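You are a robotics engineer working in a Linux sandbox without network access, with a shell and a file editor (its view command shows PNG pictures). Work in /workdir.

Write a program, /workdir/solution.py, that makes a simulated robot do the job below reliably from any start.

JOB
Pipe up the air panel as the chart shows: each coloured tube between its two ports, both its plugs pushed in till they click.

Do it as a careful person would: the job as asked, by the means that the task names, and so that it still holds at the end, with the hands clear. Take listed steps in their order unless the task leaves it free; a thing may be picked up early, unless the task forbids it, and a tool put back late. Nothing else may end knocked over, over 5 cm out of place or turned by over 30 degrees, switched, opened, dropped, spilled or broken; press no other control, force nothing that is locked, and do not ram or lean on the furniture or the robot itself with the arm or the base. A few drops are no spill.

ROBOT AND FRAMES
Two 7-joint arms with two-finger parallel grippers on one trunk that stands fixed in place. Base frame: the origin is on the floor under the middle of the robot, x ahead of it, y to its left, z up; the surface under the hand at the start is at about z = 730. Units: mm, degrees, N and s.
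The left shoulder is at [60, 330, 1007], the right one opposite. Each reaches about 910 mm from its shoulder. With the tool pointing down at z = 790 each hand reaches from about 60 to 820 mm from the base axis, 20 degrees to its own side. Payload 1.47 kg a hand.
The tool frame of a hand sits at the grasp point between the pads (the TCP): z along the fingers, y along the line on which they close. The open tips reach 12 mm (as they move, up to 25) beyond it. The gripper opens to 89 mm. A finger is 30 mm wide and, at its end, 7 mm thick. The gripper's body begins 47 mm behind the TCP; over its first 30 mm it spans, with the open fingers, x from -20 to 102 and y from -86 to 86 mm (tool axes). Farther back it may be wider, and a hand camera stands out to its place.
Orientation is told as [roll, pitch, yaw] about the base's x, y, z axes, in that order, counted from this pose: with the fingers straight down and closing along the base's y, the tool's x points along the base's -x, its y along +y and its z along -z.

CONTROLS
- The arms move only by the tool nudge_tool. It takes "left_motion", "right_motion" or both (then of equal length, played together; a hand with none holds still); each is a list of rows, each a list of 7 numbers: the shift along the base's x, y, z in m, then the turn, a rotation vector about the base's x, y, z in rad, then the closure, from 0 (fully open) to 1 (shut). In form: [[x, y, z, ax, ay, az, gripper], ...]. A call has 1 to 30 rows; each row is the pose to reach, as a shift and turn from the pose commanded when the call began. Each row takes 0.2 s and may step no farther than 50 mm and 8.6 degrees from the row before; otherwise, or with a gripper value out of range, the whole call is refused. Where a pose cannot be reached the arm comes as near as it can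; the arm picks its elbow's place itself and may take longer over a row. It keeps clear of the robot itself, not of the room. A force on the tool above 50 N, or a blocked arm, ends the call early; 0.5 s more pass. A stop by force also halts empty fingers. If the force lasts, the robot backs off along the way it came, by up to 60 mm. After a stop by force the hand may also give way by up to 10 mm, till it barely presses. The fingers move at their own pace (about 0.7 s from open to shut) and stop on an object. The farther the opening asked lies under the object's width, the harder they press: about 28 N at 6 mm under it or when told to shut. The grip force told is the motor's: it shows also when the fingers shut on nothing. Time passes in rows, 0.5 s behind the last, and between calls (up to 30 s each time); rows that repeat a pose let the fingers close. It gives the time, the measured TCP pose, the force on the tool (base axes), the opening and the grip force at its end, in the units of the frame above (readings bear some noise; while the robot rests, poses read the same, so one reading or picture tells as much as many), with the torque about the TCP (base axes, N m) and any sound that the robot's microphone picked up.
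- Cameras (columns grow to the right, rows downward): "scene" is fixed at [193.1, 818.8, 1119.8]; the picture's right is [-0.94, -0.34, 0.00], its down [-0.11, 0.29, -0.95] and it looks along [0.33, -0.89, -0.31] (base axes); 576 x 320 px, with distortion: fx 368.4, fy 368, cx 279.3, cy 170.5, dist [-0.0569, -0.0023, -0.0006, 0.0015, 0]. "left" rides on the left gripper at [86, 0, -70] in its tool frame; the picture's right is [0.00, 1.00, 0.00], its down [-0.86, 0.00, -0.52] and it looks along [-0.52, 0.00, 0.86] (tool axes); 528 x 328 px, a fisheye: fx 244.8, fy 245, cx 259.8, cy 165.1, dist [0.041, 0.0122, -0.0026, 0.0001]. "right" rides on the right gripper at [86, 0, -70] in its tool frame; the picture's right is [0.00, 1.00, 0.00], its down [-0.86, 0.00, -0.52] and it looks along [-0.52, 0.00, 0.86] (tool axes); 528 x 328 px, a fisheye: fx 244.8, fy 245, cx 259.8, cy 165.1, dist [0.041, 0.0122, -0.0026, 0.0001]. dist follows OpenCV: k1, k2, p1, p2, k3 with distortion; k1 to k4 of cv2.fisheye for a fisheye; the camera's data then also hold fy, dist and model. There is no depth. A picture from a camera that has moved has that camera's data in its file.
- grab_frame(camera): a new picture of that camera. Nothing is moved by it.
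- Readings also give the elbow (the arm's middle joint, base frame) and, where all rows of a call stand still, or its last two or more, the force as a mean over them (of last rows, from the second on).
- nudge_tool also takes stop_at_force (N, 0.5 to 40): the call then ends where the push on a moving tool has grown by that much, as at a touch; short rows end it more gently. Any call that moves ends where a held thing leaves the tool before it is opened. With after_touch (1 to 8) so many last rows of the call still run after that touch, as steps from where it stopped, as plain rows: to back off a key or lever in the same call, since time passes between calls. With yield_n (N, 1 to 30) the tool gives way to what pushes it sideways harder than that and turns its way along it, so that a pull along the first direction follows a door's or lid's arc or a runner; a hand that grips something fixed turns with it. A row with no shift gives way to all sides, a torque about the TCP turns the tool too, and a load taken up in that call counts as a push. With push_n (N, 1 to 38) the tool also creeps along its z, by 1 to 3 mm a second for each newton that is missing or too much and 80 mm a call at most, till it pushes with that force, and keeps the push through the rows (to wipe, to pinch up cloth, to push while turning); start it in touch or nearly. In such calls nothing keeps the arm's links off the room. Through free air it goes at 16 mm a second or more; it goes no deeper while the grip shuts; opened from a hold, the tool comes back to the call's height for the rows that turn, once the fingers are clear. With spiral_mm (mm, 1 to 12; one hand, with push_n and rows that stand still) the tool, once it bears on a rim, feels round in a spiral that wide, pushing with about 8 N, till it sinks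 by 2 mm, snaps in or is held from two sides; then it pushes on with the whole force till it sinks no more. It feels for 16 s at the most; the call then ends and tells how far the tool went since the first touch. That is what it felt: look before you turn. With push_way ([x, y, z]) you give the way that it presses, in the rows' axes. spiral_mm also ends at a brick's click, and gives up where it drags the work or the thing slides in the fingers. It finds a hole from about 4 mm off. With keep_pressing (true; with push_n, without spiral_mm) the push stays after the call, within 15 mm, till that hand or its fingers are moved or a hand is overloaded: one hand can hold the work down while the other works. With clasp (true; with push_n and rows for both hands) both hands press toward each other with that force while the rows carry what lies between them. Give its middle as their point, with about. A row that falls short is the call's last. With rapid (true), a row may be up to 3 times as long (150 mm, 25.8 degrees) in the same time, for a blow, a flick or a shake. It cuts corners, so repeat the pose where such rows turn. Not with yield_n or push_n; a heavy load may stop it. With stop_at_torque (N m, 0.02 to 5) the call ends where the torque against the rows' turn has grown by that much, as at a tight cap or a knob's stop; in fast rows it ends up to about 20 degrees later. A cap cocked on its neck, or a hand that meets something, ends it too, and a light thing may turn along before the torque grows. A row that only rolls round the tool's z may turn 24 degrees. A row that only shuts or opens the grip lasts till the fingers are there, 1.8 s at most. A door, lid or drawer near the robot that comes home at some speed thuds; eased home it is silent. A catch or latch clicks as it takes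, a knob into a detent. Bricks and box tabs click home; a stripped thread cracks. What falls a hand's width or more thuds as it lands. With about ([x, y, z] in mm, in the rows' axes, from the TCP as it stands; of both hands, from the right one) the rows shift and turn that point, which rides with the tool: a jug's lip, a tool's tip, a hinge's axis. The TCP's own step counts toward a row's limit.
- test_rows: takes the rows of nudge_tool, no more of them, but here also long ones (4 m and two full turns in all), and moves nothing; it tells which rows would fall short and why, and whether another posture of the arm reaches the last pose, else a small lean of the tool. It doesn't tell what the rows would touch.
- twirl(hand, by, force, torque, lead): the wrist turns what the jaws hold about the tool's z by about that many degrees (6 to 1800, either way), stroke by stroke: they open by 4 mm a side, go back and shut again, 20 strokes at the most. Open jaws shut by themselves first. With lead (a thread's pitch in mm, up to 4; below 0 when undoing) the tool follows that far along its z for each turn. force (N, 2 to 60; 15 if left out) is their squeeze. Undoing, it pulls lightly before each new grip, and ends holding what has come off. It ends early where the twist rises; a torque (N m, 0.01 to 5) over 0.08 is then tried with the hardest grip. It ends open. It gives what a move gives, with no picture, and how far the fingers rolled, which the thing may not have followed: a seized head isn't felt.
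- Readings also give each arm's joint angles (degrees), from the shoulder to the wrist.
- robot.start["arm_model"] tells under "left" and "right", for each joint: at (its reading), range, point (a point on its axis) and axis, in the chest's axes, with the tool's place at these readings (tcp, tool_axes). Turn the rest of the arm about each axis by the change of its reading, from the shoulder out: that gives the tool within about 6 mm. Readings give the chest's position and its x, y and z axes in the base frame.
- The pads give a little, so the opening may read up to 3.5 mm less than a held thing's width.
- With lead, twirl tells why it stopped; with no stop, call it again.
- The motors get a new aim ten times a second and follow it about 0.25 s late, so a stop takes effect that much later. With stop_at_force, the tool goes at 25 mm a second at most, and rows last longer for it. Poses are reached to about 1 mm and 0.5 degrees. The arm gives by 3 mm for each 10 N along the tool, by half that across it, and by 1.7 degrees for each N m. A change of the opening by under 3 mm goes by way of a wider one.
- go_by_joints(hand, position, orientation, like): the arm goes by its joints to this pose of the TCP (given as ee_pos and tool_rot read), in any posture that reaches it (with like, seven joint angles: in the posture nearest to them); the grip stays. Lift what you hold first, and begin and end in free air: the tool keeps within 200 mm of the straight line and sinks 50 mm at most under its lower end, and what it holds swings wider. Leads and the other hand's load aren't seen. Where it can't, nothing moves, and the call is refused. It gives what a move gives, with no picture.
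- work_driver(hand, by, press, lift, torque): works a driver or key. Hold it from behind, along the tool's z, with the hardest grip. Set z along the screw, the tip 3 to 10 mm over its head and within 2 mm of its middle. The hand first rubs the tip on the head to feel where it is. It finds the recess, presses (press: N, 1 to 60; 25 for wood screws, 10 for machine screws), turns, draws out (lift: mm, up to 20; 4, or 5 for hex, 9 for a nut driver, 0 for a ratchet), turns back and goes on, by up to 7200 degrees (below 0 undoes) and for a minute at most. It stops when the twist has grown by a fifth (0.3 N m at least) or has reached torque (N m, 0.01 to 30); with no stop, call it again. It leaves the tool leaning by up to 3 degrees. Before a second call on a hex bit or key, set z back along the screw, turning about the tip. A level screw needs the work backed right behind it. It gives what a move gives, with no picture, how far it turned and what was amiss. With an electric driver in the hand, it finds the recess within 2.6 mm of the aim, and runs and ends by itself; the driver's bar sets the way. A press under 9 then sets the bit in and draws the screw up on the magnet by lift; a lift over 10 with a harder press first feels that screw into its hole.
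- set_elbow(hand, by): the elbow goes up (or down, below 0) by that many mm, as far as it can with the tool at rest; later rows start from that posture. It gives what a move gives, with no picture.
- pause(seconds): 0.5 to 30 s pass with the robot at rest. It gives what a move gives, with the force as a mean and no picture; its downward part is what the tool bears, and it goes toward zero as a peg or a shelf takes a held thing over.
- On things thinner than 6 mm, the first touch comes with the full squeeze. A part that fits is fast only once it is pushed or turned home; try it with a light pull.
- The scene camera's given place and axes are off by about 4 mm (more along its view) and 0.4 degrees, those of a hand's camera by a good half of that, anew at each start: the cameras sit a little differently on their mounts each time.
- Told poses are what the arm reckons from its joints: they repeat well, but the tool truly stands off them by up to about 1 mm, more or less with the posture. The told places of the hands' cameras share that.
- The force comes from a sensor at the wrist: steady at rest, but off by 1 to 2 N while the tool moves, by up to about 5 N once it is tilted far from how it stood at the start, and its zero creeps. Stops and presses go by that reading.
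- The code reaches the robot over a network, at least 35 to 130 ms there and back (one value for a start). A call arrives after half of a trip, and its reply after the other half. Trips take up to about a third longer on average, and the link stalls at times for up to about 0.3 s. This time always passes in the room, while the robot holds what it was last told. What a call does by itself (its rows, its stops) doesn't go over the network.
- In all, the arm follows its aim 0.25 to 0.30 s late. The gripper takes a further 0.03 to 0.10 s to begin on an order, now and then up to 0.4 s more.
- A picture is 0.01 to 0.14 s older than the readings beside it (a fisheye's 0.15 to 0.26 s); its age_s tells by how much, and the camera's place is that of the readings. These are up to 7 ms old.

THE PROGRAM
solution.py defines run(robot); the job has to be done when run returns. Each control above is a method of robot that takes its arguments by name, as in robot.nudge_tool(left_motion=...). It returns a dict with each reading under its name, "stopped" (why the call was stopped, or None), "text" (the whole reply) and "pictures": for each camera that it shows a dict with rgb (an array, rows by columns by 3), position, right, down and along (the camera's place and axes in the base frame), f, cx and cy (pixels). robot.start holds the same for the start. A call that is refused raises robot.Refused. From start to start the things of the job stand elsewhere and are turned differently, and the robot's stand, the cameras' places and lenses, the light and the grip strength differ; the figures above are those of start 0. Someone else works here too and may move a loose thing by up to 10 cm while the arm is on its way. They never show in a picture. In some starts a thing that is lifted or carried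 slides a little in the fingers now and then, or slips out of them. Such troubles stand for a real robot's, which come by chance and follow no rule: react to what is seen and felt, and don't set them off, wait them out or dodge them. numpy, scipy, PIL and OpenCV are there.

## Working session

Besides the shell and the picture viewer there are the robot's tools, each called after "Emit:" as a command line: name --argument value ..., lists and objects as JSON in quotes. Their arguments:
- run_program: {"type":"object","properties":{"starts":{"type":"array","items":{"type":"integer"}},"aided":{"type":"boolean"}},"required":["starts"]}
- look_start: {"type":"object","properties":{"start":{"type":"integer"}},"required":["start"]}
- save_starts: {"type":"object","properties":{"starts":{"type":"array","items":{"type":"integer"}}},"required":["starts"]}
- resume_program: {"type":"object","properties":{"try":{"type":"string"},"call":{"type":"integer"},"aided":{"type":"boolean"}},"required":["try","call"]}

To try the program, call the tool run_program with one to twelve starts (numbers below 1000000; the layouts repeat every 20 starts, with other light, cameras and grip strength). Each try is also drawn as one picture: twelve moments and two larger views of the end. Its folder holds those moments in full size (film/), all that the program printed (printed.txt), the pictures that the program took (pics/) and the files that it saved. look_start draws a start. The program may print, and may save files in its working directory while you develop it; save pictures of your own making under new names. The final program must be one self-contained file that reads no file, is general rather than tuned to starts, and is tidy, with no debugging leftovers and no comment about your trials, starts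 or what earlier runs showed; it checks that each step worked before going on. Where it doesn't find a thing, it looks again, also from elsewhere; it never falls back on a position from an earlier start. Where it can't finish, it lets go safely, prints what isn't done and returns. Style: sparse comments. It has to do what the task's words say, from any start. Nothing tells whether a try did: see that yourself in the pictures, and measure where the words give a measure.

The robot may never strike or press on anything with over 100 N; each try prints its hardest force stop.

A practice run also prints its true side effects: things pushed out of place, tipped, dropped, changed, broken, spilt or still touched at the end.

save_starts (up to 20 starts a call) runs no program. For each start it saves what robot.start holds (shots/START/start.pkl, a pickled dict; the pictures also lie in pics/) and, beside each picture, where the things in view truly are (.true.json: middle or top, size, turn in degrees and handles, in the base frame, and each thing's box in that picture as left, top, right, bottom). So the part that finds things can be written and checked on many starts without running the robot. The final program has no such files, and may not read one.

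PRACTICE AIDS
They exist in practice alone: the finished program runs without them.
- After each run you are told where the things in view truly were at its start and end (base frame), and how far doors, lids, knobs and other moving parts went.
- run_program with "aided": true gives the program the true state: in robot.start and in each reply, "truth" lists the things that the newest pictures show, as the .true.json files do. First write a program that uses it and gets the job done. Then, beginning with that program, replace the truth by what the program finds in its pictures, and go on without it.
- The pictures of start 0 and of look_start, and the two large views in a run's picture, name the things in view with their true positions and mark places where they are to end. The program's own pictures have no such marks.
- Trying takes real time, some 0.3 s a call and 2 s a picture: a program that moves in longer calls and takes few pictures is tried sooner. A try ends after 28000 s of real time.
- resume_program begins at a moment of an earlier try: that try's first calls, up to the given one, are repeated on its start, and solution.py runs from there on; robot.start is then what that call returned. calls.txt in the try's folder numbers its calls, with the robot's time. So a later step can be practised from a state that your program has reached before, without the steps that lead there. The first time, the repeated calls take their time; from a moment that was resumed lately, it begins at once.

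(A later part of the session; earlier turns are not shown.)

```bash
cd /workdir; cat src/e_rig.py src/z_run.py; cat build.sh devwrap.py devlib.py
```

```text
# ---------------------------------------------------------------- the robot

@dataclass
class Pose:
    """Of a TCP; the yaw counts whole turns, and a pitch below 0 leans the fingers forward."""
    pos: np.ndarray
    yaw: float = 0.0
    pitch: float = 0.0

    @property
    def rot(self):
        return turn(self.yaw, self.pitch)

    def shifted(self, by):
        return Pose(self.pos + by, self.yaw, self.pitch)

    def toward(self, other, share):
        return Pose(self.pos + share * (other.pos - self.pos), self.yaw + share * (other.yaw - self.yaw),
                    self.pitch + share * (other.pitch - self.pitch))


def closure(width):
    return float(np.clip(1 - width / 89.0, 0, 1))


class Rig:
    """The arms and their cameras."""

    def __init__(self, robot):
        self.robot, self.reply = robot, robot.start
        self.yaw = dict.fromkeys(HANDS, 0.0)
        self.grip = dict.fromkeys(HANDS, 0.0)
        self.mounts = {hand: (MOUNT, MOUNT_AXES) for hand in HANDS}
        self.clear, self.white = {}, {}
        self.heard = ""

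    def pos(self, hand):
        return np.array(self.reply[hand + "_ee_pos"], float)

    def rot(self, hand):
        return Rotation.from_euler("xyz", self.reply[hand + "_tool_rot"], degrees=True)

    def pose(self, hand):
        _, pitch, yaw = self.reply[hand + "_tool_rot"]
        self.yaw[hand] += wrap(yaw - self.yaw[hand])
        return Pose(self.pos(hand), self.yaw[hand], pitch)

    def force(self, hand):
        return np.array(self.reply[hand + "_wrist_force"], float)

    def width(self, hand):
        return self.reply[hand + "_width"]

    def steps(self, hand, path, stride, swing):
        poses, last = [], self.pose(hand)
        for pose in path:
            angle = abs(pose.yaw - last.yaw) + abs(pose.pitch - last.pitch)
            count = max(1, math.ceil(np.linalg.norm(pose.pos - last.pos) / stride), math.ceil(angle / swing))
            poses += [last.toward(pose, (k + 1) / count) for k in range(count)]
            last = pose
        return poses

    def rows(self, hand, poses):
        pos, back = self.pos(hand), self.rot(hand).inv()
        return [[*((p.pos - pos) / 1000).tolist(), *(p.rot * back).as_rotvec().tolist(), self.grip[hand]]
                for p in poses]

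    def call(self, **arguments):
        self.reply = self.robot.nudge_tool(**arguments)
        self.heard += self.reply.get("heard") or ""
        for hand in HANDS:
            self.pose(hand)
        return not self.reply["stopped"]

    def move_both(self, paths, stride=40.0, **options):
        """Moves hands through poses; False if the move was stopped or a hand fell short."""
        for _ in range(6):
            poses = {hand: self.steps(hand, path, stride, 7.0) for hand, path in paths.items()}
            count = max(map(len, poses.values())) + 1
            poses = {hand: p + p[-1:] * (count - len(p)) for hand, p in poses.items()}
            rows = {hand + "_motion": self.rows(hand, p[:min(30, count)]) for hand, p in poses.items()}
            if not self.call(**rows, **options):
                return False
            if not all(self.is_at(hand, p[min(30, count) - 1]) for hand, p in poses.items()):
                return False
            if count <= 30:
                return True
            paths = {hand: p[30:] for hand, p in poses.items()}
        return False

    def move(self, hand, *path, width=None, **options):
        if width is not None:
            self.grip[hand] = closure(width)
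        return self.move_both({hand: path}, **options)

    def nudge(self, hand, by, count=1, hold=1, **options):
        """Shifts the commanded pose, which under a load is not the measured one."""
        rows = [[*(by * min((k + 1) / count, 1) / 1000).tolist(), 0.0, 0.0, 0.0, self.grip[hand]]
                for k in range(count + hold)]
        return self.call(**{hand + "_motion": rows}, **options)

    def set_grip(self, hand, width):
        self.grip[hand] = closure(width)
        return self.nudge(hand, np.zeros(3), hold=2)

    def is_at(self, hand, pose):
        turned = (pose.rot * self.rot(hand).inv()).magnitude()
        return np.linalg.norm(self.pos(hand) - pose.pos) < 6 and turned < math.radians(3)

    def can_reach(self, hand, path):
        if any(np.linalg.norm(p.pos[:2] - SHOULDER[hand]) > 760 for p in path):
            return False
        rows = self.rows(hand, self.steps(hand, path, 400.0, 60.0))
        try:
            return "every row is in reach" in self.robot.test_rows(**{hand + "_motion": rows})["text"]
        except self.robot.Refused:
            return False

    def set_posture(self, hand, pose, like):
        """Goes to a pose with the joints as near to some angles as may be."""
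        try:
            self.reply = self.robot.go_by_joints(hand=hand, position=pose.pos.tolist(),
                                                 orientation=[0.0, pose.pitch, pose.yaw], like=like)
            self.yaw[hand] = 0.0
        except self.robot.Refused:
            self.move(hand, pose)

    def snap(self, hand):
        return View(self.robot.grab_frame(camera=hand)["pictures"][hand], hand, self.pos(hand))

    def prepare(self, view):
        view.mount(*self.mounts[view.hand])
        if self.grip[view.hand] == 0:
            view.clear = self.clear[view.hand]
        view.develop(self.white[view.hand])
        return view

    def look(self, hand):
        return self.prepare(self.snap(hand))

    def calibrate(self, views):
        """Learns each camera's place, blind parts and colour cast from pictures with open fingers."""
        for hand in HANDS:
            own = [v for v in views if v.hand == hand]
            self.mounts[hand], self.clear[hand] = (find_mount(own), MOUNT_AXES), find_clear(own)
            for view in own:
                view.clear = self.clear[hand]
            self.white[hand] = np.median([c for c in (v.table_colour() for v in own) if c is not None], 0)
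        for view in views:
            self.prepare(view)


def run(robot):
    Job(robot).work()
#!/bin/bash
cd /workdir
cat src/[a-z]_*.py > final.py
if [ "$1" = final ]; then cp final.py solution.py; else cat final.py devwrap.py > solution.py; fi
python -m py_compile solution.py && wc -l solution.py


# ================= development wrapper (not part of the final program)
import pickle as _pk, time as _time, traceback as _tb
np.set_printoptions(precision=1, suppress=True, linewidth=200)
_LOG = open('log.txt', 'w'); _REC = []; _N = {'sv': 0, 'call': 0}; _T = {}
def _L(*a): print(*a, file=_LOG, flush=True)
class _Proxy:
    def __init__(self, r): self._r = r; self.start = r.start; self.Refused = r.Refused
    def __getattr__(self, name):
        def f(**kw):
            _N['call'] += 1
            try: s = getattr(self._r, name)(**kw)
            except self._r.Refused as e:
                _L('    REFUSED', name, str(e)[:300]); _REC.append((name, 'refused')); raise
            if 'truth' in s and name == 'grab_frame': _T['truth'] = s['truth']
            _REC.append((name, {k: ({c: {a: b for a, b in p.items() if a != 'rgb'} for c, p in v.items()} if k == 'pictures' else v) for k, v in s.items()}))
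            if name == 'test_rows':
                if 'every row' not in s['text']: _L('      test', list(kw)[0][:5], s['text'][:230].replace('\n', ' | '))
            elif name != 'grab_frame':
                hs = [h for h in HANDS if h + '_motion' in kw or kw.get('hand') == h]
                if len(hs) == 1 or s['stopped']:
                    h = hs[0]
                    _L('    #%d t=%.0f' % (_N['call'], s['time']), h[0], s[h + '_ee_pos'], s[h + '_tool_rot'], 'F', s[h + '_wrist_force'], 'w', s[h + '_width'], 'j', [int(s[h + '_joint angles'][i]) for i in (0, 2, 6)], s.get('heard') or '', (s['stopped'] or '')[:70], 'SHORT' if 'out of reach' in s['text'] else '')
                elif s.get('heard'): _L('    heard', s['heard'])
            return s
        return f
_BGR = {'red': (0, 0, 255), 'blue': (255, 0, 0), 'green': (0, 160, 0), 'yellow': (0, 200, 230), 'black': (0, 0, 0)}
def _top(job, z=1.5):
    sv = job.survey
    im = np.full((*sv.line.shape[1:], 3), 255, np.float32)
    for k, c in enumerate(COLOURS):
        a = ramp(sv.line[k], .15, .7)[..., None]; im = im * (1 - a) + a * np.array(_BGR[c])
    im = cv2.resize(im.astype(np.uint8), None, fx=z, fy=z, interpolation=cv2.INTER_LINEAR)
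    px = lambda p: (int((p[1] - sv.low[1]) / sv.CELL * z + z / 2), int((p[0] - sv.low[0]) / sv.CELL * z + z / 2))
    for t in job.tubes.values():
        if t:
            for p in t[1][::6]: cv2.circle(im, px(p), 1, (255, 0, 255) if p[2] < sv.panel.table + 12 else (255, 255, 0), -1)
    for ps in job.loose.values():
        for p in ps: cv2.arrowedLine(im, px(p.at(-24)), px(p.at(40)), (255, 0, 255), 1, tipLength=.15)
    for k in range(10): cv2.circle(im, px(sv.panel.port(k) + 3 * sv.panel.inward), 3, _BGR[job.seated[k]] if k in job.seated else (180, 180, 180), -1)
    return im[::-1, ::-1].copy()
def _fmt(x):
    if isinstance(x, Plug): return '<%s %s h%.0f r%.0f s%.2f>' % (x.colour, x.centre, x.heading, x.rise, x.score)
    if isinstance(x, Pose): return '(%s y%.0f p%.0f)' % (x.pos, x.yaw, x.pitch)
    if isinstance(x, (tuple, list)): return ' '.join(_fmt(y) for y in x)
    if isinstance(x, View): return ''
    if isinstance(x, float): return '%.1f' % x
    return getattr(x, '__name__', None) or str(x)
def _true(p):
    ts = [t for t in _T.get('truth', []) if t['name'] == p.colour + ' plug']
    if not ts: return ''
    t = min(ts, key=lambda t: np.linalg.norm(np.array(t['centre']) - p.centre))
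    return 'true %s h%.0f tilt%s' % (t['centre'], t['yaw'] + 90, t.get('tilt'))
def _hook(name):
    old = getattr(Job, name)
    def new(self, *a, **kw):
        r = old(self, *a, **kw)
        if name == 'take_stock':
            _N['sv'] += 1; _T['top'] = _top(self)
            _L('SURVEY', _N['sv'], 'call', _N['call'], 'views', len(self.survey.views), 'seated', sorted(map(int, self.seated)), 'len', [t and int(np.linalg.norm(np.diff(t[1], axis=0), axis=1).sum()) for t in self.tubes.values()])
            for ps in self.loose.values():
                for p in ps:
                    if p.score < .7 or abs(p.rise) > 3 or p.centre[2] > 740: _L('  odd', _fmt(p), _true(p))
            _pk.dump((self.panel, self.wiring, dict(self.seated), dict(self.loose), dict(self.tubes), self.rig.mounts, self.rig.white), open('sv%02d.pkl' % _N['sv'], 'wb')) if False else None
        elif name == 'plan':
            _L('PLAN', _fmt(r))
            im = _T['top']; cv2.putText(im, '%d %s' % (_N['sv'], _fmt(r)), (4, im.shape[0] - 6), 0, .42, (0, 0, 160), 1); cv2.imwrite('top%02d.png' % _N['sv'], im)
        else: _L('  ' + name, '->', _fmt(r), _true(r) if name == 'look_closely' and isinstance(r, Plug) else '')
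        return r
    new.__name__ = name
    setattr(Job, name, new)
for _n in ('take_stock', 'plan', 'look_closely', 'pick', 'carry', 'sight', 'insert', 'install', 'relay', 'drag', 'reseat', 'locate_panel', 'read_wiring'):
    if hasattr(Job, _n): _hook(_n)
_run = run
def run(robot):
    t0 = _time.time()
    try: _run(_Proxy(robot))
    except Exception: _L(_tb.format_exc()); raise
    finally:
        _pk.dump(_REC, open('rec.pkl', 'wb')); _L('END real %.0f s' % (_time.time() - t0))
import json,glob,pickle,sys,time
ns={}
for f in sorted(glob.glob('/workdir/src/[a-y]_*.py')): exec(compile(open(f).read(),f,'exec'),globals())
np.set_printoptions(precision=2,suppress=True,linewidth=170)
def loadv(f,hand,tcp):
    p=json.load(open(f[:-4]+'.json')); p['rgb']=cv2.imread(f)[...,::-1].copy(); v=View(p,hand,tcp); v.file=f; return v
def truth0(s):
    T={}
    for c in ('scene','left','right'):
        for t in json.load(open(f'/workdir/shots/{s%20}/pics/000_{c}.true.json'))['things']:
            if 'plug' in t['name']: T[(t['name'].split()[0],tuple(t['centre']))]=t['yaw']+90
    return [(k[0],np.array(k[1]),y) for k,y in T.items()]
class Dummy: start={}
def startup7(d):
    meta=pickle.load(open(d+'/views.pkl','rb')); fs=sorted(f for f in glob.glob(d+'/pics/*.png') if 'scene' not in f)
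    vs=[loadv(f,m['hand'],m['tcp']) for f,m in zip(fs,meta)]
    rig=Rig(Dummy); rig.calibrate(vs[:10]); p=find_panel(vs[:6]); p,rig.mounts=adjust(p,vs[:10],rig.mounts)
    for v in vs: rig.prepare(v)
    return rig,p,vs
BGR={'red':(0,0,255),'blue':(255,0,0),'green':(0,160,0),'yellow':(0,200,230),'black':(0,0,0)}
def top(sv,plugs=(),paths=(),z=2):
    im=np.full((*sv.line.shape[1:],3),255,np.float32)
    for k,c in enumerate(COLOURS):
        a=np.clip(sv.line[k]*1.3,0,1)[...,None]; im=im*(1-a)+a*np.array(BGR[c])
    im=cv2.resize(im.astype(np.uint8),None,fx=z,fy=z,interpolation=cv2.INTER_LINEAR)
    px=lambda p:(int((p[1]-sv.low[1])/sv.CELL*z+z/2),int((p[0]-sv.low[0])/sv.CELL*z+z/2))
    for P in paths:
        for p in P[::4]: cv2.circle(im,px(p),1,(255,0,255) if p[2]<sv.panel.table+12 else (255,255,0),-1)
    for p in plugs:
        cv2.arrowedLine(im,px(p.at(-24)),px(p.at(34)),(255,0,255),1,tipLength=.15)
    for k in range(10): cv2.circle(im,px(sv.panel.port(k)-3*sv.panel.inward),3,(0,100,200),-1)
    return im[::-1,::-1].copy()
```

```bash
cd /workdir; cat src/f_job.py
```

```text
# ---------------------------------------------------------------- the job

GRIP_AT = -6.0  # where along a plug the fingers take it
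GRIP_DEPTH = 20.0  # a held plug's axis lies so far beyond the TCP
FINGER_LENGTH = 25.0
NARROW = 22.0  # finger opening among the tubes
CARRY_HEIGHT = 68.0
STANDOFF = 24.0  # of a plug's tip from the face, where it is lined up
TRAVEL = TIP - SHOULDER_AT
SLACK = 370.0  # a tube's plugs are never taken farther apart
GUARD = 4.0
ELBOW_OUT = [-122, 62, 135, 146, -48, 85, -130]


def footprint(points, pose):
    """How far points lie outside what the narrow fingers sweep on their way down to a pose."""
    q = (points - pose.pos) @ np.array([unit(pose.yaw), unit(pose.yaw + 90), UP]).T
    half = NARROW / 2 + np.interp(q[:, 2] + FINGER_LENGTH, [14, 18, 40, 55], [7, 13, 13, 30])
    return np.maximum(np.abs(q[:, 0]) - 15, np.abs(q[:, 1]) - half)


class Job:
    def __init__(self, robot):
        self.rig = Rig(robot)
        self.panel, self.wiring = None, None
        self.seated, self.loose, self.tubes = {}, {}, {}
        self.survey = None
        self.setbacks = []

    # ---- looking

    def survey_poses(self, shift=0.0):
        outer = {h: Pose(self.panel.place(150 + shift, 320 * SIDE[h] + shift, 270), 0, 20) for h in HANDS}
        inner = {h: Pose(self.panel.place(230 - shift, 120 * SIDE[h] + shift, 240), 0, -10) for h in HANDS}
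        return {"left": outer["left"], "right": inner["right"]}, {"left": inner["left"], "right": outer["right"]}

    def look_from(self, stations):
        views = []
        for poses in stations:
            self.rig.grip = dict.fromkeys(HANDS, 0.0)
            self.rig.move_both({hand: [pose] for hand, pose in poses.items()})
            views += [self.rig.look(hand) for hand in poses]
        return views

    def locate_panel(self):
        rig = self.rig
        self.park()
        views = [View(rig.robot.start["pictures"][h], h, rig.robot.start[h + "_ee_pos"]) for h in HANDS]
        views += [rig.snap(hand) for hand in HANDS]
        for x, y, pitch in ((400, 50, -35), (330, -50, -25), (420, 150, -20)):
            rig.move_both({h: [Pose(np.array([x, y + 200.0 * SIDE[h], 900.0]), 0, pitch)] for h in HANDS})
            views += [rig.snap(hand) for hand in HANDS]
            rig.calibrate(views)
            found = adjust(find_panel(views), views, rig.mounts)
            if found:
                self.panel = found[0]
                views += self.look_from(self.survey_poses())
                rig.calibrate(views)
                self.panel, rig.mounts = adjust(self.panel, views, rig.mounts) or found
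                return True
        return False

    def read_wiring(self):
        for hand, gap, offset, height in (("left", 70, 60, 235), ("right", 70, -40, 235), ("left", 30, 160, 260),
                                          ("right", 140, -120, 220), ("left", 140, 0, 260)):
            self.park()
            self.rig.move(hand, Pose(self.panel.place(gap, offset, height), 0, -48))
            self.wiring = read_chart(self.rig.look(hand), self.panel)
            if self.wiring:
                return True
        return False

    def park(self):
        """Takes both hands out of the way, and undoes the drift of their elbows."""
        poses = {hand: Pose(np.array([370.0, 380.0 * SIDE[hand], 980.0]), 15 * SIDE[hand], -10) for hand in HANDS}
        self.rig.grip = dict.fromkeys(HANDS, 0.0)
        self.rig.move_both({hand: [pose] for hand, pose in poses.items()})
        for hand, pose in poses.items():
            if np.abs(np.array(self.rig.reply[hand + "_joint angles"]) - ELBOW_OUT).max() > 20:
                self.rig.set_posture(hand, pose, ELBOW_OUT)

    def seat_pose(self, colour, k):
        return Plug(colour, self.panel.port(k) - SHOULDER_AT * self.panel.inward, self.panel.yaw)

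    def take_stock(self):
        """Finds every plug, in its port or loose, and the run of each tube."""
        views, corner = [], self.panel.origin[:2]
        for shift in (0.0, 45.0, -45.0):
            views += self.look_from(self.survey_poses(shift))
            self.survey = Survey(views, self.panel, corner + [-400, -640], corner + [10, 620])
            for colour, ports in self.wiring.items():
                ends = [self.seat_pose(colour, k) for k in ports if k in self.seated]
                self.loose[colour] = self.survey.plugs(colour, 2 - len(ends), [p.centre for p in ends])
                ends += self.loose[colour]
                self.tubes[colour] = (ends, self.survey.trace(*ends)) if len(ends) == 2 else None
            if all(self.tubes.values()):
                break
        self.park()

    def things(self, but=None):
        """Points along all tubes and round all plugs, without one plug and its tube's first bit."""
        points = []
        for ends, run in filter(None, self.tubes.values()):
            points.append(run if but not in ends else run[np.linalg.norm(run - but.at(TAIL), axis=1) > 12])
            for plug in ends:
                if plug is not but:
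                    points += [[plug.at(s) + side * unit(plug.heading + 90) for s in np.arange(TAIL, TIP + 1, 4)]
                               for side in (-4.5, 4.5)]
        return np.concatenate(points) if points else np.zeros((1, 3))

    # ---- planning

    def grasp_pose(self, plug, yaw):
        facing = math.cos(math.radians(yaw - plug.heading))
        pose = Pose(plug.at(GRIP_AT), yaw, -float(np.clip(plug.rise, -25, 25)) * facing)
        pose.pos = pose.pos + pose.rot.apply(GRIP_DEPTH * UP)
        lowest = pose.pos[2] + pose.rot.apply([[-15, 0, -FINGER_LENGTH], [15, 0, -FINGER_LENGTH]])[:, 2].min()
        return pose.shifted(max(self.panel.table + 1.2 - lowest, 0) * UP)

    def port_pose(self, k, gap, height=PORT_HEIGHT):
        return Pose(self.panel.place(gap + TIP - GRIP_AT, PORT_OFFSETS[k], height + GRIP_DEPTH), self.panel.yaw)

    def clears_panel(self, pose):
        fingers = [[x, y, -FINGER_LENGTH] for x in (-15, 15) for y in (-18, 18)]
        body = [[x, y, 50] for x in (20, -105) for y in (-55, 55)]
        return all(self.panel.gap(p) > least or not PORT_OFFSETS[-1] - 75 < self.panel.offset(p) < PORT_OFFSETS[0] + 45
                   for corners, least in ((fingers, 16), (body, -8)) for p in pose.pos + pose.rot.apply(corners))

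    def carry_path(self, grasp, end):
        height = self.panel.table + CARRY_HEIGHT + GRIP_DEPTH
        lifted = grasp.shifted(max(height - grasp.pos[2], 10) * UP)
        over = end.shifted((height - end.pos[2]) * UP)
        between = [lifted.toward(over, share) for share in (0.2, 0.8)]
        between = [p.shifted(min(self.panel.gap(p.pos) - 90, 0) * self.panel.inward) for p in between]
        return [lifted, *between, over, end]

    def assignments(self):
        """Each loose plug with its port, so that no tube gets a twist, and its heading without a twist."""
        for colour, ports in self.wiring.items():
            plugs, free = self.loose[colour], [k for k in ports if k not in self.seated]
            if len(plugs) == 2:
                a, b = plugs
                if np.cross(a.axis + b.axis, a.centre - b.centre)[2] + 0.5 * (a.centre - b.centre)[1] < 0:
                    plugs = [b, a]
            elif len(plugs) < len(free):
                free.sort(key=lambda k: min((np.linalg.norm(p.centre - self.panel.port(k)) for p in plugs), default=0))
            for plug, k in zip(plugs, free):
                outward = 45 if k == ports[0] else -45
                yield plug, k, outward + wrap(plug.heading - outward)

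    def room(self, plug, pose):
        return footprint(self.things(plug), pose).min()

    def troubles(self, plug):
        return sum(colour == plug.colour and np.linalg.norm(at - plug.centre) < 25 for colour, at in self.setbacks)

    def mate(self, plug):
        return next((end for end in (self.tubes[plug.colour] or [[]])[0] if end is not plug), None)

    def allows(self, plug, k, place):
        """Whether the tube lets a plug go to a place without turning over or dragging its mate far."""
        mate, ports = self.mate(plug), self.wiring[plug.colour]
        if mate is None:
            return True
        if any(p in self.seated for p in ports):
            return np.linalg.norm(place - mate.centre) < SLACK
        ahead = (place - mate.centre) @ self.panel.leftward * (1 if k == ports[0] else -1)
        return ahead > 30 and np.linalg.norm(place - mate.centre) < 520

    def urgency(self, plug, k):
        """Lower is sooner: begun tubes first, then short moves, a tube's leading plug before the other."""
        ports = self.wiring[plug.colour]
        travel = PORT_OFFSETS[list(ports)].mean() - np.mean([self.panel.offset(p.centre) for p in self.loose[plug.colour]])
        leads = (travel > 0) == (k == ports[0])
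        return ("black", "green", "blue", "yellow", "red").index(plug.colour) * 10 + (not leads)

    def hands_for(self, point):
        return sorted(HANDS, key=lambda hand: np.linalg.norm(point[:2] - SHOULDER[hand]))

    def plan_install(self, plug, k, yaw):
        grasp = self.grasp_pose(plug, yaw)
        if not self.allows(plug, k, self.seat_pose(plug.colour, k).centre):
            return None
        path = [grasp.shifted(70 * UP), grasp, *self.carry_path(grasp, self.port_pose(k, STANDOFF)),
                self.port_pose(k, -TRAVEL - 6)]
        for hand in self.hands_for((plug.centre + self.panel.port(k)) / 2):
            if self.rig.can_reach(hand, path):
                return self.install, hand, plug, yaw, k
        return None

    def plan(self):
        """The next thing to do, as a function and its arguments."""
        jobs = sorted(self.assignments(), key=lambda job: self.urgency(*job[:2]) + 25 * (self.troubles(job[0]) // 2))
        for colour in dict.fromkeys(job[0].colour for job in jobs):
            own = [job for job in jobs if job[0].colour == colour]
            free = [(plug, k, yaw) for plug, k, yaw in own if self.room(plug, self.grasp_pose(plug, yaw)) > 1
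                    and self.clears_panel(self.grasp_pose(plug, yaw))]
            for planner in (self.plan_install, self.plan_relay):
                for job in free:
                    step = planner(*job)
                    if step:
                        return step
        return None

    def spots(self, plug, k, hand):
        """Clear places to lay a plug, best first, from which a hand can take it to its port."""
        things = self.things(plug)
        own = self.tubes[plug.colour]
        if own:
            things = things[np.linalg.norm(things[:, None] - own[1][::3], axis=-1).min(1) > 6]
        takers = [h for h in HANDS if np.linalg.norm(self.port_pose(k, -TRAVEL).pos[:2] - SHOULDER[h]) < 700] or HANDS
        rated = []
        for gap in np.arange(90, TABLE_DEPTH - 49, 20):
            for offset in np.arange(-460, 461, 20):
                spot = Pose(self.panel.place(gap, offset, BODY_RADIUS + GRIP_DEPTH), self.panel.yaw)
                reach = {h: np.linalg.norm(spot.pos[:2] - SHOULDER[h]) for h in HANDS}
                if reach[hand] > 690 or min(reach[h] for h in takers) > 660:
                    continue
                if not self.allows(plug, k, spot.pos) or np.linalg.norm(spot.pos - plug.centre) < 50:
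                    continue
                room = min(footprint(things, spot.shifted(s * self.panel.inward)).min() for s in (-20, 15))
                cost = 12 * max(22 - room, 0) + 0.3 * abs(offset - PORT_OFFSETS[k])
                rated.append((cost + 0.1 * np.linalg.norm(spot.pos - plug.centre), spot))
        return [spot for _, spot in sorted(rated, key=lambda pair: pair[0])]

    def plan_relay(self, plug, k, yaw):
        for flip in (0, 180):
            for hand in self.hands_for(plug.centre):
                grasp = self.grasp_pose(plug, yaw + flip * SIDE[hand])
                if not self.clears_panel(grasp) or not self.rig.can_reach(hand, [grasp.shifted(70 * UP), grasp]):
                    continue
                ends = [Pose(spot.pos, spot.yaw + flip * SIDE[hand]) for spot in self.spots(plug, k, hand)]
                for end in [end for end in ends if self.clears_panel(end)][:12:3]:
                    if self.rig.can_reach(hand, [grasp.shifted(70 * UP), grasp, *self.carry_path(grasp, end)]):
                        return self.relay, hand, plug, grasp.yaw, end
        return None

    def plan_drag(self, plug, k, yaw):
        return None

    # ---- handling

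    def look_closely(self, hand, plug, yaw):
        """The plug's pose from near by, or None if it is no longer there."""
        hover = self.grasp_pose(plug, yaw).shifted(75 * UP)
        aside = hover.shifted(15 * UP + 45 * unit(yaw) + 60 * unit(yaw + 90 * SIDE[hand]))
        aside = Pose(aside.pos + min(self.panel.gap(aside.pos) - 30, 0) * self.panel.inward, yaw, 12)
        views = []
        for path in ([aside.shifted(50 * UP), aside], [hover]):
            self.rig.move(hand, *path, width=89)
            views.append(self.rig.look(hand))
        seen = fit_plug(views, plug.colour, plug.centre, self.panel.table, [plug.heading, plug.heading + 180])
        if seen is None or seen.score < 0.5 or np.linalg.norm(seen.centre - plug.centre) > 12:
            return None
        return seen if abs(wrap(seen.heading - plug.heading)) < 25 else None

    def withdraw(self, hand):
        """Lets go and rises clear of the tubes and the panel."""
        rig = self.rig
        rig.set_grip(hand, NARROW + 2)
        here = rig.pose(hand)
        risen = here.shifted(max(self.panel.table + 150 - here.pos[2], 0) * UP)
        rig.move(hand, risen, stride=20)
        away = risen.shifted(60 * UP + min(self.panel.gap(risen.pos) - 120, 0) * self.panel.inward)
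        rig.move(hand, Pose(away.pos, 0, 0), width=89)

    def pick(self, hand, plug, yaw):
        """Takes a plug; gives its pose in the hand's own upright axes, or None."""
        rig = self.rig
        seen = self.look_closely(hand, plug, yaw)
        if seen is None:
            return None
        grasp = self.grasp_pose(seen, yaw + wrap(seen.heading - plug.heading))
        rig.move(hand, grasp.shifted(62 * UP), width=NARROW)
        rig.move(hand, grasp, stop_at_force=GUARD)
        if np.linalg.norm(rig.pos(hand) - grasp.pos) > 3.5:
            return None
        back = rig.rot(hand).inv()
        centre, axis = back.apply(seen.centre - rig.pos(hand)), back.apply(seen.axis)
        rig.set_grip(hand, 0)
        if not 11 < rig.width(hand) < 14.5:
            return None
        return Plug(plug.colour, centre * [1, 0, 1], 0 if axis[0] > 0 else 180, math.degrees(math.asin(axis[2])))

    def carry(self, hand, end):
        rig = self.rig
        arrived = rig.move(hand, *self.carry_path(rig.pose(hand), end), stop_at_force=GUARD)
        return arrived and rig.width(hand) > 10

    def lay_down(self, hand):
        rig = self.rig
        if rig.width(hand) > 2:
            here = rig.pose(hand)
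            pos = here.pos + min(self.panel.gap(here.pos) - 75, 0) * self.panel.inward
            low = Pose(np.r_[pos[:2], self.panel.table + BODY_RADIUS + GRIP_DEPTH + 1], here.yaw)
            rig.move(hand, Pose(pos, here.yaw, here.pitch), low, stop_at_force=GUARD)

    def sight(self, hand, held, k):
        """From one picture: the held plug's pose in the hand, and the port's place."""
        rig = self.rig
        view = rig.look(hand)
        rot, tcp = rig.rot(hand), rig.pos(hand)
        ring = find_ring(view, self.panel, self.panel.port(k), 5.0)
        port = self.panel.port(k)
        if ring is not None:
            ray = (ring - view.pos) / np.linalg.norm(ring - view.pos)
            port = view.pos + ray * ((port - view.pos) @ ray)
        view.mount(*rig.mounts[hand])
        view.pos, view.axes = rot.inv().apply(view.pos - tcp), rot.inv().apply(view.axes)
        return fit_held(view, held), port, view

    def push_home(self, hand, tip, port, feel):
        """Pushes a plug in from just before its port; gives whether it clicked, and how deep it went."""
        rig, inward = self.rig, self.panel.inward
        rig.heard = ""
        if feel:
            rig.nudge(hand, 4 * inward)
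            rig.nudge(hand, np.zeros(3), push_n=18, push_way=inward.tolist(), spiral_mm=6)
        else:
            rig.nudge(hand, (5 + TRAVEL + 9) * inward, count=13, stop_at_force=15)
        depth = (rig.pos(hand) + rig.rot(hand).apply(tip) - port) @ inward
        if depth > 6 and "snap" not in rig.heard:
            rig.nudge(hand, 16 * inward, count=10, stop_at_force=22)
        return "snap" in rig.heard, depth

    def insert(self, hand, held, k):
        rig, inward = self.rig, self.panel.inward
        held, port, view = self.sight(hand, held, k)
        if held is None:
            return False
        tip = held.at(TIP)
        pitch = float(np.clip(held.rise - np.clip(held.rise, -2.5, 2.5), -15, 6))
        for attempt in range(3):
            aim = Pose(port - 5 * inward, self.panel.yaw, pitch)
            aim.pos = aim.pos - aim.rot.apply(tip)
            rig.move(hand, aim, stride=10)
            rig.move(hand, aim)
            clicked, depth = self.push_home(hand, tip, port, attempt == 2)
            if clicked:
                return True
            rig.nudge(hand, -(max(depth, 0) + 8) * inward, count=4)
            if depth < 6:
                tip = view.pos + (tip - view.pos) * (1 - depth / (tip - view.pos)[0])
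        return False

    def install(self, hand, plug, yaw, k):
        held = self.pick(hand, plug, yaw)
        done = held is not None and self.carry(hand, self.port_pose(k, STANDOFF)) and self.insert(hand, held, k)
        if done:
            self.seated[k] = plug.colour
        elif held is not None:
            self.lay_down(hand)
        self.withdraw(hand)
        return done

    def relay(self, hand, plug, yaw, end):
        held = self.pick(hand, plug, yaw)
        done = held is not None and self.carry(hand, end)
        if held is not None and not done:
            self.lay_down(hand)
        self.withdraw(hand)
        return done

    def work(self):
        if not self.locate_panel():
            print("Not done: the panel's ports were not found.")
            return
        if not self.read_wiring():
            print("Not done: the chart could not be read.")
            return
        for _ in range(24):
            self.take_stock()
            step = self.plan()
            if step is None:
                break
            action, hand, plug, *rest = step
            if not action(hand, plug, *rest):
                self.setbacks.append((plug.colour, plug.centre))
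        for colour, ports in self.wiring.items():
            for k in ports:
                if k not in self.seated:
                    print(f"Not done: the {colour} tube is not in port {PORT_NAMES[k]}.")
```

```bash
cd /workdir; cat exp3.py; cat exp2.py; cat ed.py brief.sh tops.py lay.py cross.py; ls; ls runs
```

```text
def _probe(self):
    rig = self.rig; hand = 'left'
    for z, yaw, lean in ((755, 0, 0), (755, 90, 0), (755, 150, 0), (755, 0, 20), (755, 90, 12), (900, 90, 0), (1080, 90, 0)):
        out = []
        for y in (-150, 0, 100, 200, 330, 450, 600):
            best = None
            for x in (320, 280, 250, 220, 190, 160):
                R = turn(0, lean) * turn(yaw); pos, back = rig.pos(hand), rig.rot(hand).inv()
                rows = [[*((np.array(p) - pos) / 1000).tolist(), *(r * back).as_rotvec().tolist(), 0.75] for p, r in (([400, y, 900], turn(yaw / 2)), ([x, y, max(z, 850)], R), ([x, y, z], R))]
                t = rig.robot._r.test_rows(left_motion=rows)['text']
                if 'every row' not in t: break
                best = x
            m = re.search(r'row \d+: ([^;]*);', t)
            out.append('%s(%s)' % (best, m.group(1)[-9:] if m else ''))
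        _L('PROBE z', z, 'yaw', yaw, 'lean', lean, *out)
def _land(self, colour, ds):
    rig, panel = self.rig, self.panel
    ends, run = self.tubes[colour]
    arc = np.r_[0, np.cumsum(np.linalg.norm(np.diff(run, axis=0), axis=1))]
    i = int(np.argmin(np.abs(arc - arc[-1] / 2 - ds)))
    t = run[i + 5] - run[i - 5]; ang = math.degrees(math.atan2(t[1], t[0]))
    hand = self.hands_for(run[i])[0]
    yaw = SIDE[hand] * (70 + ((ang * SIDE[hand] - 70 + 90) % 180 - 90))
    pinch = Pose(np.r_[run[i][:2], panel.table + 25.5], yaw)
    if not rig.can_reach(hand, [pinch.shifted(70 * UP), pinch]): return _L('cannot', colour)
    _L('PINCH', colour, hand, arc[i], arc[-1])
    rig.move(hand, pinch.shifted(130 * UP), pinch.shifted(62 * UP), width=NARROW)
    rig.move(hand, pinch.shifted(15 * UP))
    rig.move(hand, pinch, stop_at_force=GUARD)
    rig.set_grip(hand, 0)
    if rig.width(hand) < 1: return self.withdraw(hand)
    o = float(np.mean([panel.offset(p.centre) for p in ends]))
    leg = 210 + abs(ds) + 48 - 15
    other = [h for h in HANDS if h != hand][0]
    for n, (mode, stride, wait) in enumerate([('line', 10, 2), ('arc', 49, 0), ('arc', 49, 3), ('arc', 25, 3), ('flat', 49, 3), ('arc', 49, 1), ('flat', 49, 0), ('line', 49, 3)]):
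        here = rig.pose(hand)
        top = Pose(np.r_[here.pos[:2], panel.table + 25 + leg + 40], here.yaw)
        over = Pose(panel.place(45, o, 25 + leg + 40), 90 * SIDE[hand])
        start = over.shifted(-22 * UP); H = leg + 18; D = 275
        rig.move(hand, top, over, start, stride=20)
        if wait: rig.robot.pause(seconds=wait)
        if n == 0: rig.robot.grab_frame(camera='scene')
        if mode == 'line': path = [Pose(panel.place(45 + D, o, 25 + 12), over.yaw)]
        else:
            e = 2 if mode == 'arc' else 3
            us = np.linspace(0, 1, 200); P = np.array([panel.place(45 + D * u, o, 25 + 12 + (H - 12) * (1 - .25 * u - .75 * u ** e)) for u in us])
            a = np.r_[0, np.cumsum(np.linalg.norm(np.diff(P, axis=0), axis=1))]
            path = [Pose(P[np.searchsorted(a, s)], over.yaw) for s in np.arange(stride - 3, a[-1], stride - 3)] + [Pose(P[-1], over.yaw)]
        rig.move(hand, *path, stride=stride)
        tr = rig.robot.grab_frame(camera='scene')['truth']
        ps = [t for t in tr if t['name'] == colour + ' plug']
        _L('LAND', colour, ds, mode, stride, wait, [(int(panel.gap(np.array(t['centre']))), int(panel.offset(np.array(t['centre'])) - o), int((t['yaw'] + 180) % 180 - 90)) for t in ps])
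    self.withdraw(hand)
def _work(self):
    self.locate_panel()
    self.wiring = {'blue': (0, 3), 'red': (1, 5), 'yellow': (2, 4), 'green': (6, 9), 'black': (7, 8)}
    self.take_stock()
    if self.panel.origin[0] > 660: _probe(self)
    for c, ds in (('yellow', 0), ('red', 20)):
        if self.tubes[c] and abs(np.linalg.norm(np.diff(self.tubes[c][1], axis=0), axis=1).sum() - 420) < 40: _land(self, c, ds); self.park()
Job.work = _work

# ---- experiment: hoist
def _hoist(self, colour):
    rig, panel = self.rig, self.panel
    ends, run = self.tubes[colour]
    arc = np.r_[0, np.cumsum(np.linalg.norm(np.diff(run, axis=0), axis=1))]
    others = np.concatenate([np.concatenate([t[1]] + [[p.at(s) for s in range(-24, 25, 4)] for p in t[0]]) for c, t in self.tubes.items() if t and c != colour])
    cands = []
    for i in range(8, len(run) - 8, 2):
        if panel.gap(run[i]) > 306 or run[i][2] > panel.table + 14: continue
        t = run[i + 5] - run[i - 5]; ang = math.degrees(math.atan2(t[1], t[0]))
        pose = Pose(np.r_[run[i][:2], panel.table + 25.5], ang)
        room = footprint(others, pose).min()
        if room < 3: continue
        cands.append((abs(arc[i] - arc[-1] / 2) + 3 * max(12 - room, 0), i, pose))
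    cands.sort(key=lambda c: c[0])
    sites = []
    for o in range(-420, 421, 10):
        for g in (80, 100, 120):
            room = min(footprint(others, Pose(panel.place(g, o + d, 26.5), 0)).min() for d in (-45, -25, 25, 45))
            sites.append((10 * max(25 - room, 0) + .15 * abs(o - PORT_OFFSETS[list(self.wiring[colour])].mean()), o, g))
    _, o, g = min(sites)
    for _, i, pose in cands[:30:3]:
        leg = min(arc[i], arc[-1] - arc[i]); leg = max(leg, 420 - leg) + 48 - 20
        for hand in self.hands_for((pose.pos + panel.place(300, o)) / 2):
            yaw = SIDE[hand] * (70 + ((pose.yaw * SIDE[hand] - 70 + 90) % 180 - 90))
            pinch = Pose(pose.pos, yaw)
            top = pinch.shifted((leg + 60) * UP + max(330 - pinch.pos[0], 0) * unit(0))
            over = Pose(panel.place(g - 24, o, 25 + leg + 60), 90 * SIDE[hand])
            touch = over.shifted(-55 * UP)
            end = Pose(panel.place(min(g - 24 + leg, 330), o, 25 + 15), 90 * SIDE[hand])
            if rig.can_reach(hand, [pinch.shifted(70 * UP), pinch, top, over, touch, end]): break
        else: continue
        break
    else:
        _L('no hoist', colour); return
    msg = 'HOIST %s %s s=%.0f/%.0f pinch %s site o=%d g=%d' % (colour, hand, arc[i], arc[-1], _fmt(pinch), o, g); _L(msg)
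    im = _T['top']; cv2.putText(im, msg, (4, im.shape[0] - 6), 0, .42, (0, 0, 160), 1)
    for P, c in ((pinch.pos, (0, 0, 255)), (panel.place(g, o), (255, 0, 0))):
        u = ((P[:2] - self.survey.low) / 2 * 1.5).astype(int); cv2.circle(im, (im.shape[1] - u[1], im.shape[0] - u[0]), 7, c, 1)
    cv2.imwrite('top%02d.png' % _N['sv'], im)
    rig.move(hand, pinch.shifted(130 * UP), pinch.shifted(62 * UP), width=NARROW)
    rig.move(hand, pinch.shifted(25 * UP))
    rig.move(hand, pinch, stop_at_force=GUARD)
    rig.set_grip(hand, 0)
    rig.move(hand, pinch.toward(top, .5), stop_at_force=GUARD)
    other = [h for h in HANDS if h != hand][0]
    rig.robot.grab_frame(camera='scene')
    rig.move(hand, top, stop_at_force=GUARD)
    rig.robot.grab_frame(camera='scene')
    rig.move(hand, over, stride=16)
    rig.robot.pause(seconds=2); rig.robot.grab_frame(camera='scene')
    rig.move(hand, touch, end, stride=10)
    self.withdraw(hand)
def _work(self):
    self.locate_panel()
    self.wiring = {'blue': (0, 3), 'red': (1, 5), 'yellow': (2, 4), 'green': (6, 9), 'black': (7, 8)}
    for c in ('green', 'blue', 'black'):
        self.take_stock()
        if self.tubes[c]: _hoist(self, c)
    self.take_stock(); cv2.imwrite('top%02d.png' % _N['sv'], _T['top'])
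Job.work = _work
import re
class F:
    def __init__(s,p): s.p=p; s.s=open(p).read()
    def __enter__(s): return s
    def __exit__(s,t,*a):
        if t is None: open(s.p,'w').write(s.s)
    def rep(s,a,b,cnt=1):
        assert s.s.count(a)>=1,a
        s.s=s.s.replace(a,b,cnt)
    def span(s,name):
        m=re.search(r'^    def %s\(.*?(?=\n    def |\n    @|\n    # ----|\n\n[^ \n]|\Z)'%name,s.s,re.S|re.M); assert m,name
        return m.start(),m.end()
    def fn(s,name,new):
        a,b=s.span(name); s.s=s.s[:a]+(new.strip('\n')+'\n' if new else '')+s.s[b+(0 if new else 1):]
    def before(s,name,new):
        a,b=s.span(name); s.s=s.s[:a]+new.strip('\n')+'\n\n'+s.s[a:]
#!/bin/bash
# plans and outcomes only
grep -E "^PLAN|^SURVEY|False|None|SHORT|REFUSED|END|Error|Traceback|odd" runs/$1/log.txt | grep -v "^      test" | cut -c1-${2:-150}
import sys,glob,cv2,numpy as np
fs=sorted(glob.glob(sys.argv[1]+'/top*.png'))
if len(sys.argv)>2: fs=[f for f in fs if int(sys.argv[2])<=int(f[-6:-4])<=int(sys.argv[3])]
ims=[cv2.copyMakeBorder(cv2.imread(f),1,1,1,1,0) for f in fs]
while len(ims)%2: ims.append(ims[0]*0+255)
cv2.imwrite('v/a.png',np.vstack([np.hstack(ims[i:i+2]) for i in range(0,len(ims),2)]))
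from devlib import *
import os
ims=[]; W={'blue':(0,3),'red':(1,5),'yellow':(2,4),'green':(6,9),'black':(7,8)}
out={}
for s in (0,1,2,5,8,10,12,13,15,17,19):
    rig,p,vs=startup7(f'runs/007_start{s}')
    c=p.origin[:2]
    sv=Survey(vs[6:10],p,c+[-400,-640],c+[10,620])
    plugs={k:sv.plugs(k,2) for k in COLOURS}
    runs={k:sv.trace(*plugs[k]) for k in COLOURS if len(plugs[k])==2}
    out[s]=(p.origin,p.yaw,{k:[(q.centre,q.heading,q.rise,q.score) for q in v] for k,v in plugs.items()},runs)
    im=top(sv,[q for v in plugs.values() for q in v],[],1.25)
    cv2.putText(im,str(s)+' '+str(p.origin.round()),(4,im.shape[0]-6),0,.5,(0,0,160),1)
    ims.append(cv2.copyMakeBorder(im,1,1,1,1,0))
pickle.dump(out,open('lay.pkl','wb'))
while len(ims)%2: ims.append(ims[0]*0+255)
cv2.imwrite('v/a.png',np.vstack([np.hstack(ims[i:i+2]) for i in range(0,len(ims),2)]))
from devlib import *
L=pickle.load(open('lay.pkl','rb'))
def crossings(a,b):
    p,r=a[:-1,None,:2],np.diff(a[:,:2],axis=0)[:,None]; q,s=b[None,:-1,:2],np.diff(b[:,:2],axis=0)[None]
    cr=lambda u,v:u[...,0]*v[...,1]-u[...,1]*v[...,0]
    den=cr(r,s)+1e-12; t=cr(q-p,s)/den; u=cr(q-p,r)/den
    return list(zip(*np.nonzero((t>=0)&(t<1)&(u>=0)&(u<1))))
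tiles=[];D=[]
for s,(o,yaw,plugs,runs) in L.items():
    rig,p,vs=startup7(f'runs/007_start{s}')
    cs=list(runs)
    for i,a in enumerate(cs):
        for b in cs[i+1:]:
            for m,n in crossings(runs[a],runs[b]):
                P=runs[a][m].copy(); P[2]=734
                if p.gap(P)>305: continue
                best=sorted([v for v in vs[6:10] if v.sample(v.clear,P[None,None])[0,0]>.9],key=lambda v:np.linalg.norm(v.pos-P))
                if not best: continue
                v=best[0]; u,w=v.project(P)
                im=cv2.getRectSubPix(v.rgb,(30,30),(float(u),float(w)))[...,::-1]
                im=cv2.resize(im,None,fx=6,fy=6,interpolation=cv2.INTER_CUBIC)
                cv2.putText(im,f'{len(tiles)} s{s} {a[:3]} {b[:3]}',(2,12),0,.42,(255,255,255),1)
                tiles.append(im)
while len(tiles)%8: tiles.append(tiles[0]*0)
cv2.imwrite('v/a.png',np.vstack([np.hstack(tiles[i:i+8]) for i in range(0,len(tiles),8)]))
__pycache__
brief.sh
build.sh
cross.py
dev.py
devlib.py
devwrap.py
ed.py
exp1.py
exp2.py
exp3.py
final.py
kin.py
lay.pkl
lay.py
lib.py
mont.py
mot.py
mounts.pkl
pics
runs
shots
solution.py
src
src_v1
start0
t1.py
t10.py
t2.py
t3.py
t4.py
t5.py
t6.py
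t7.py
t8.py
t9.py
top.py
tops.py
v
002_start0
003_start0
004_start0
005_start1
005_start10
005_start11
005_start12
005_start2
005_start3
005_start4
005_start5
005_start6
005_start7
005_start8
005_start9
006_start0
007_start0
007_start1
007_start10
007_start12
007_start13
007_start15
007_start17
007_start19
007_start2
007_start5
007_start8
008_start0
009_start0
009_start10
009_start17
009_start2
010_start0
010_start17
010_start2
010_start8
011_start1
011_start19
011_start8
```

```bash
cd /workdir; time python lay.py; ls runs/011_start19 runs/009_start2
```

```text
runs/009_start2:
calls.txt
film
film.png
log.txt
pics
printed.txt
rec.pkl
solution.py
top01.png
top02.png
top03.png
top04.png
top05.png
top06.png
top07.png
top08.png
top09.png
top10.png
top11.png
top12.png
top13.png
top14.png

runs/011_start19:
calls.txt
film
film.png
log.txt
pics
printed.txt
rec.pkl
solution.py
real	0m54.263s
user	1m7.855s
sys	0m0.879s
```

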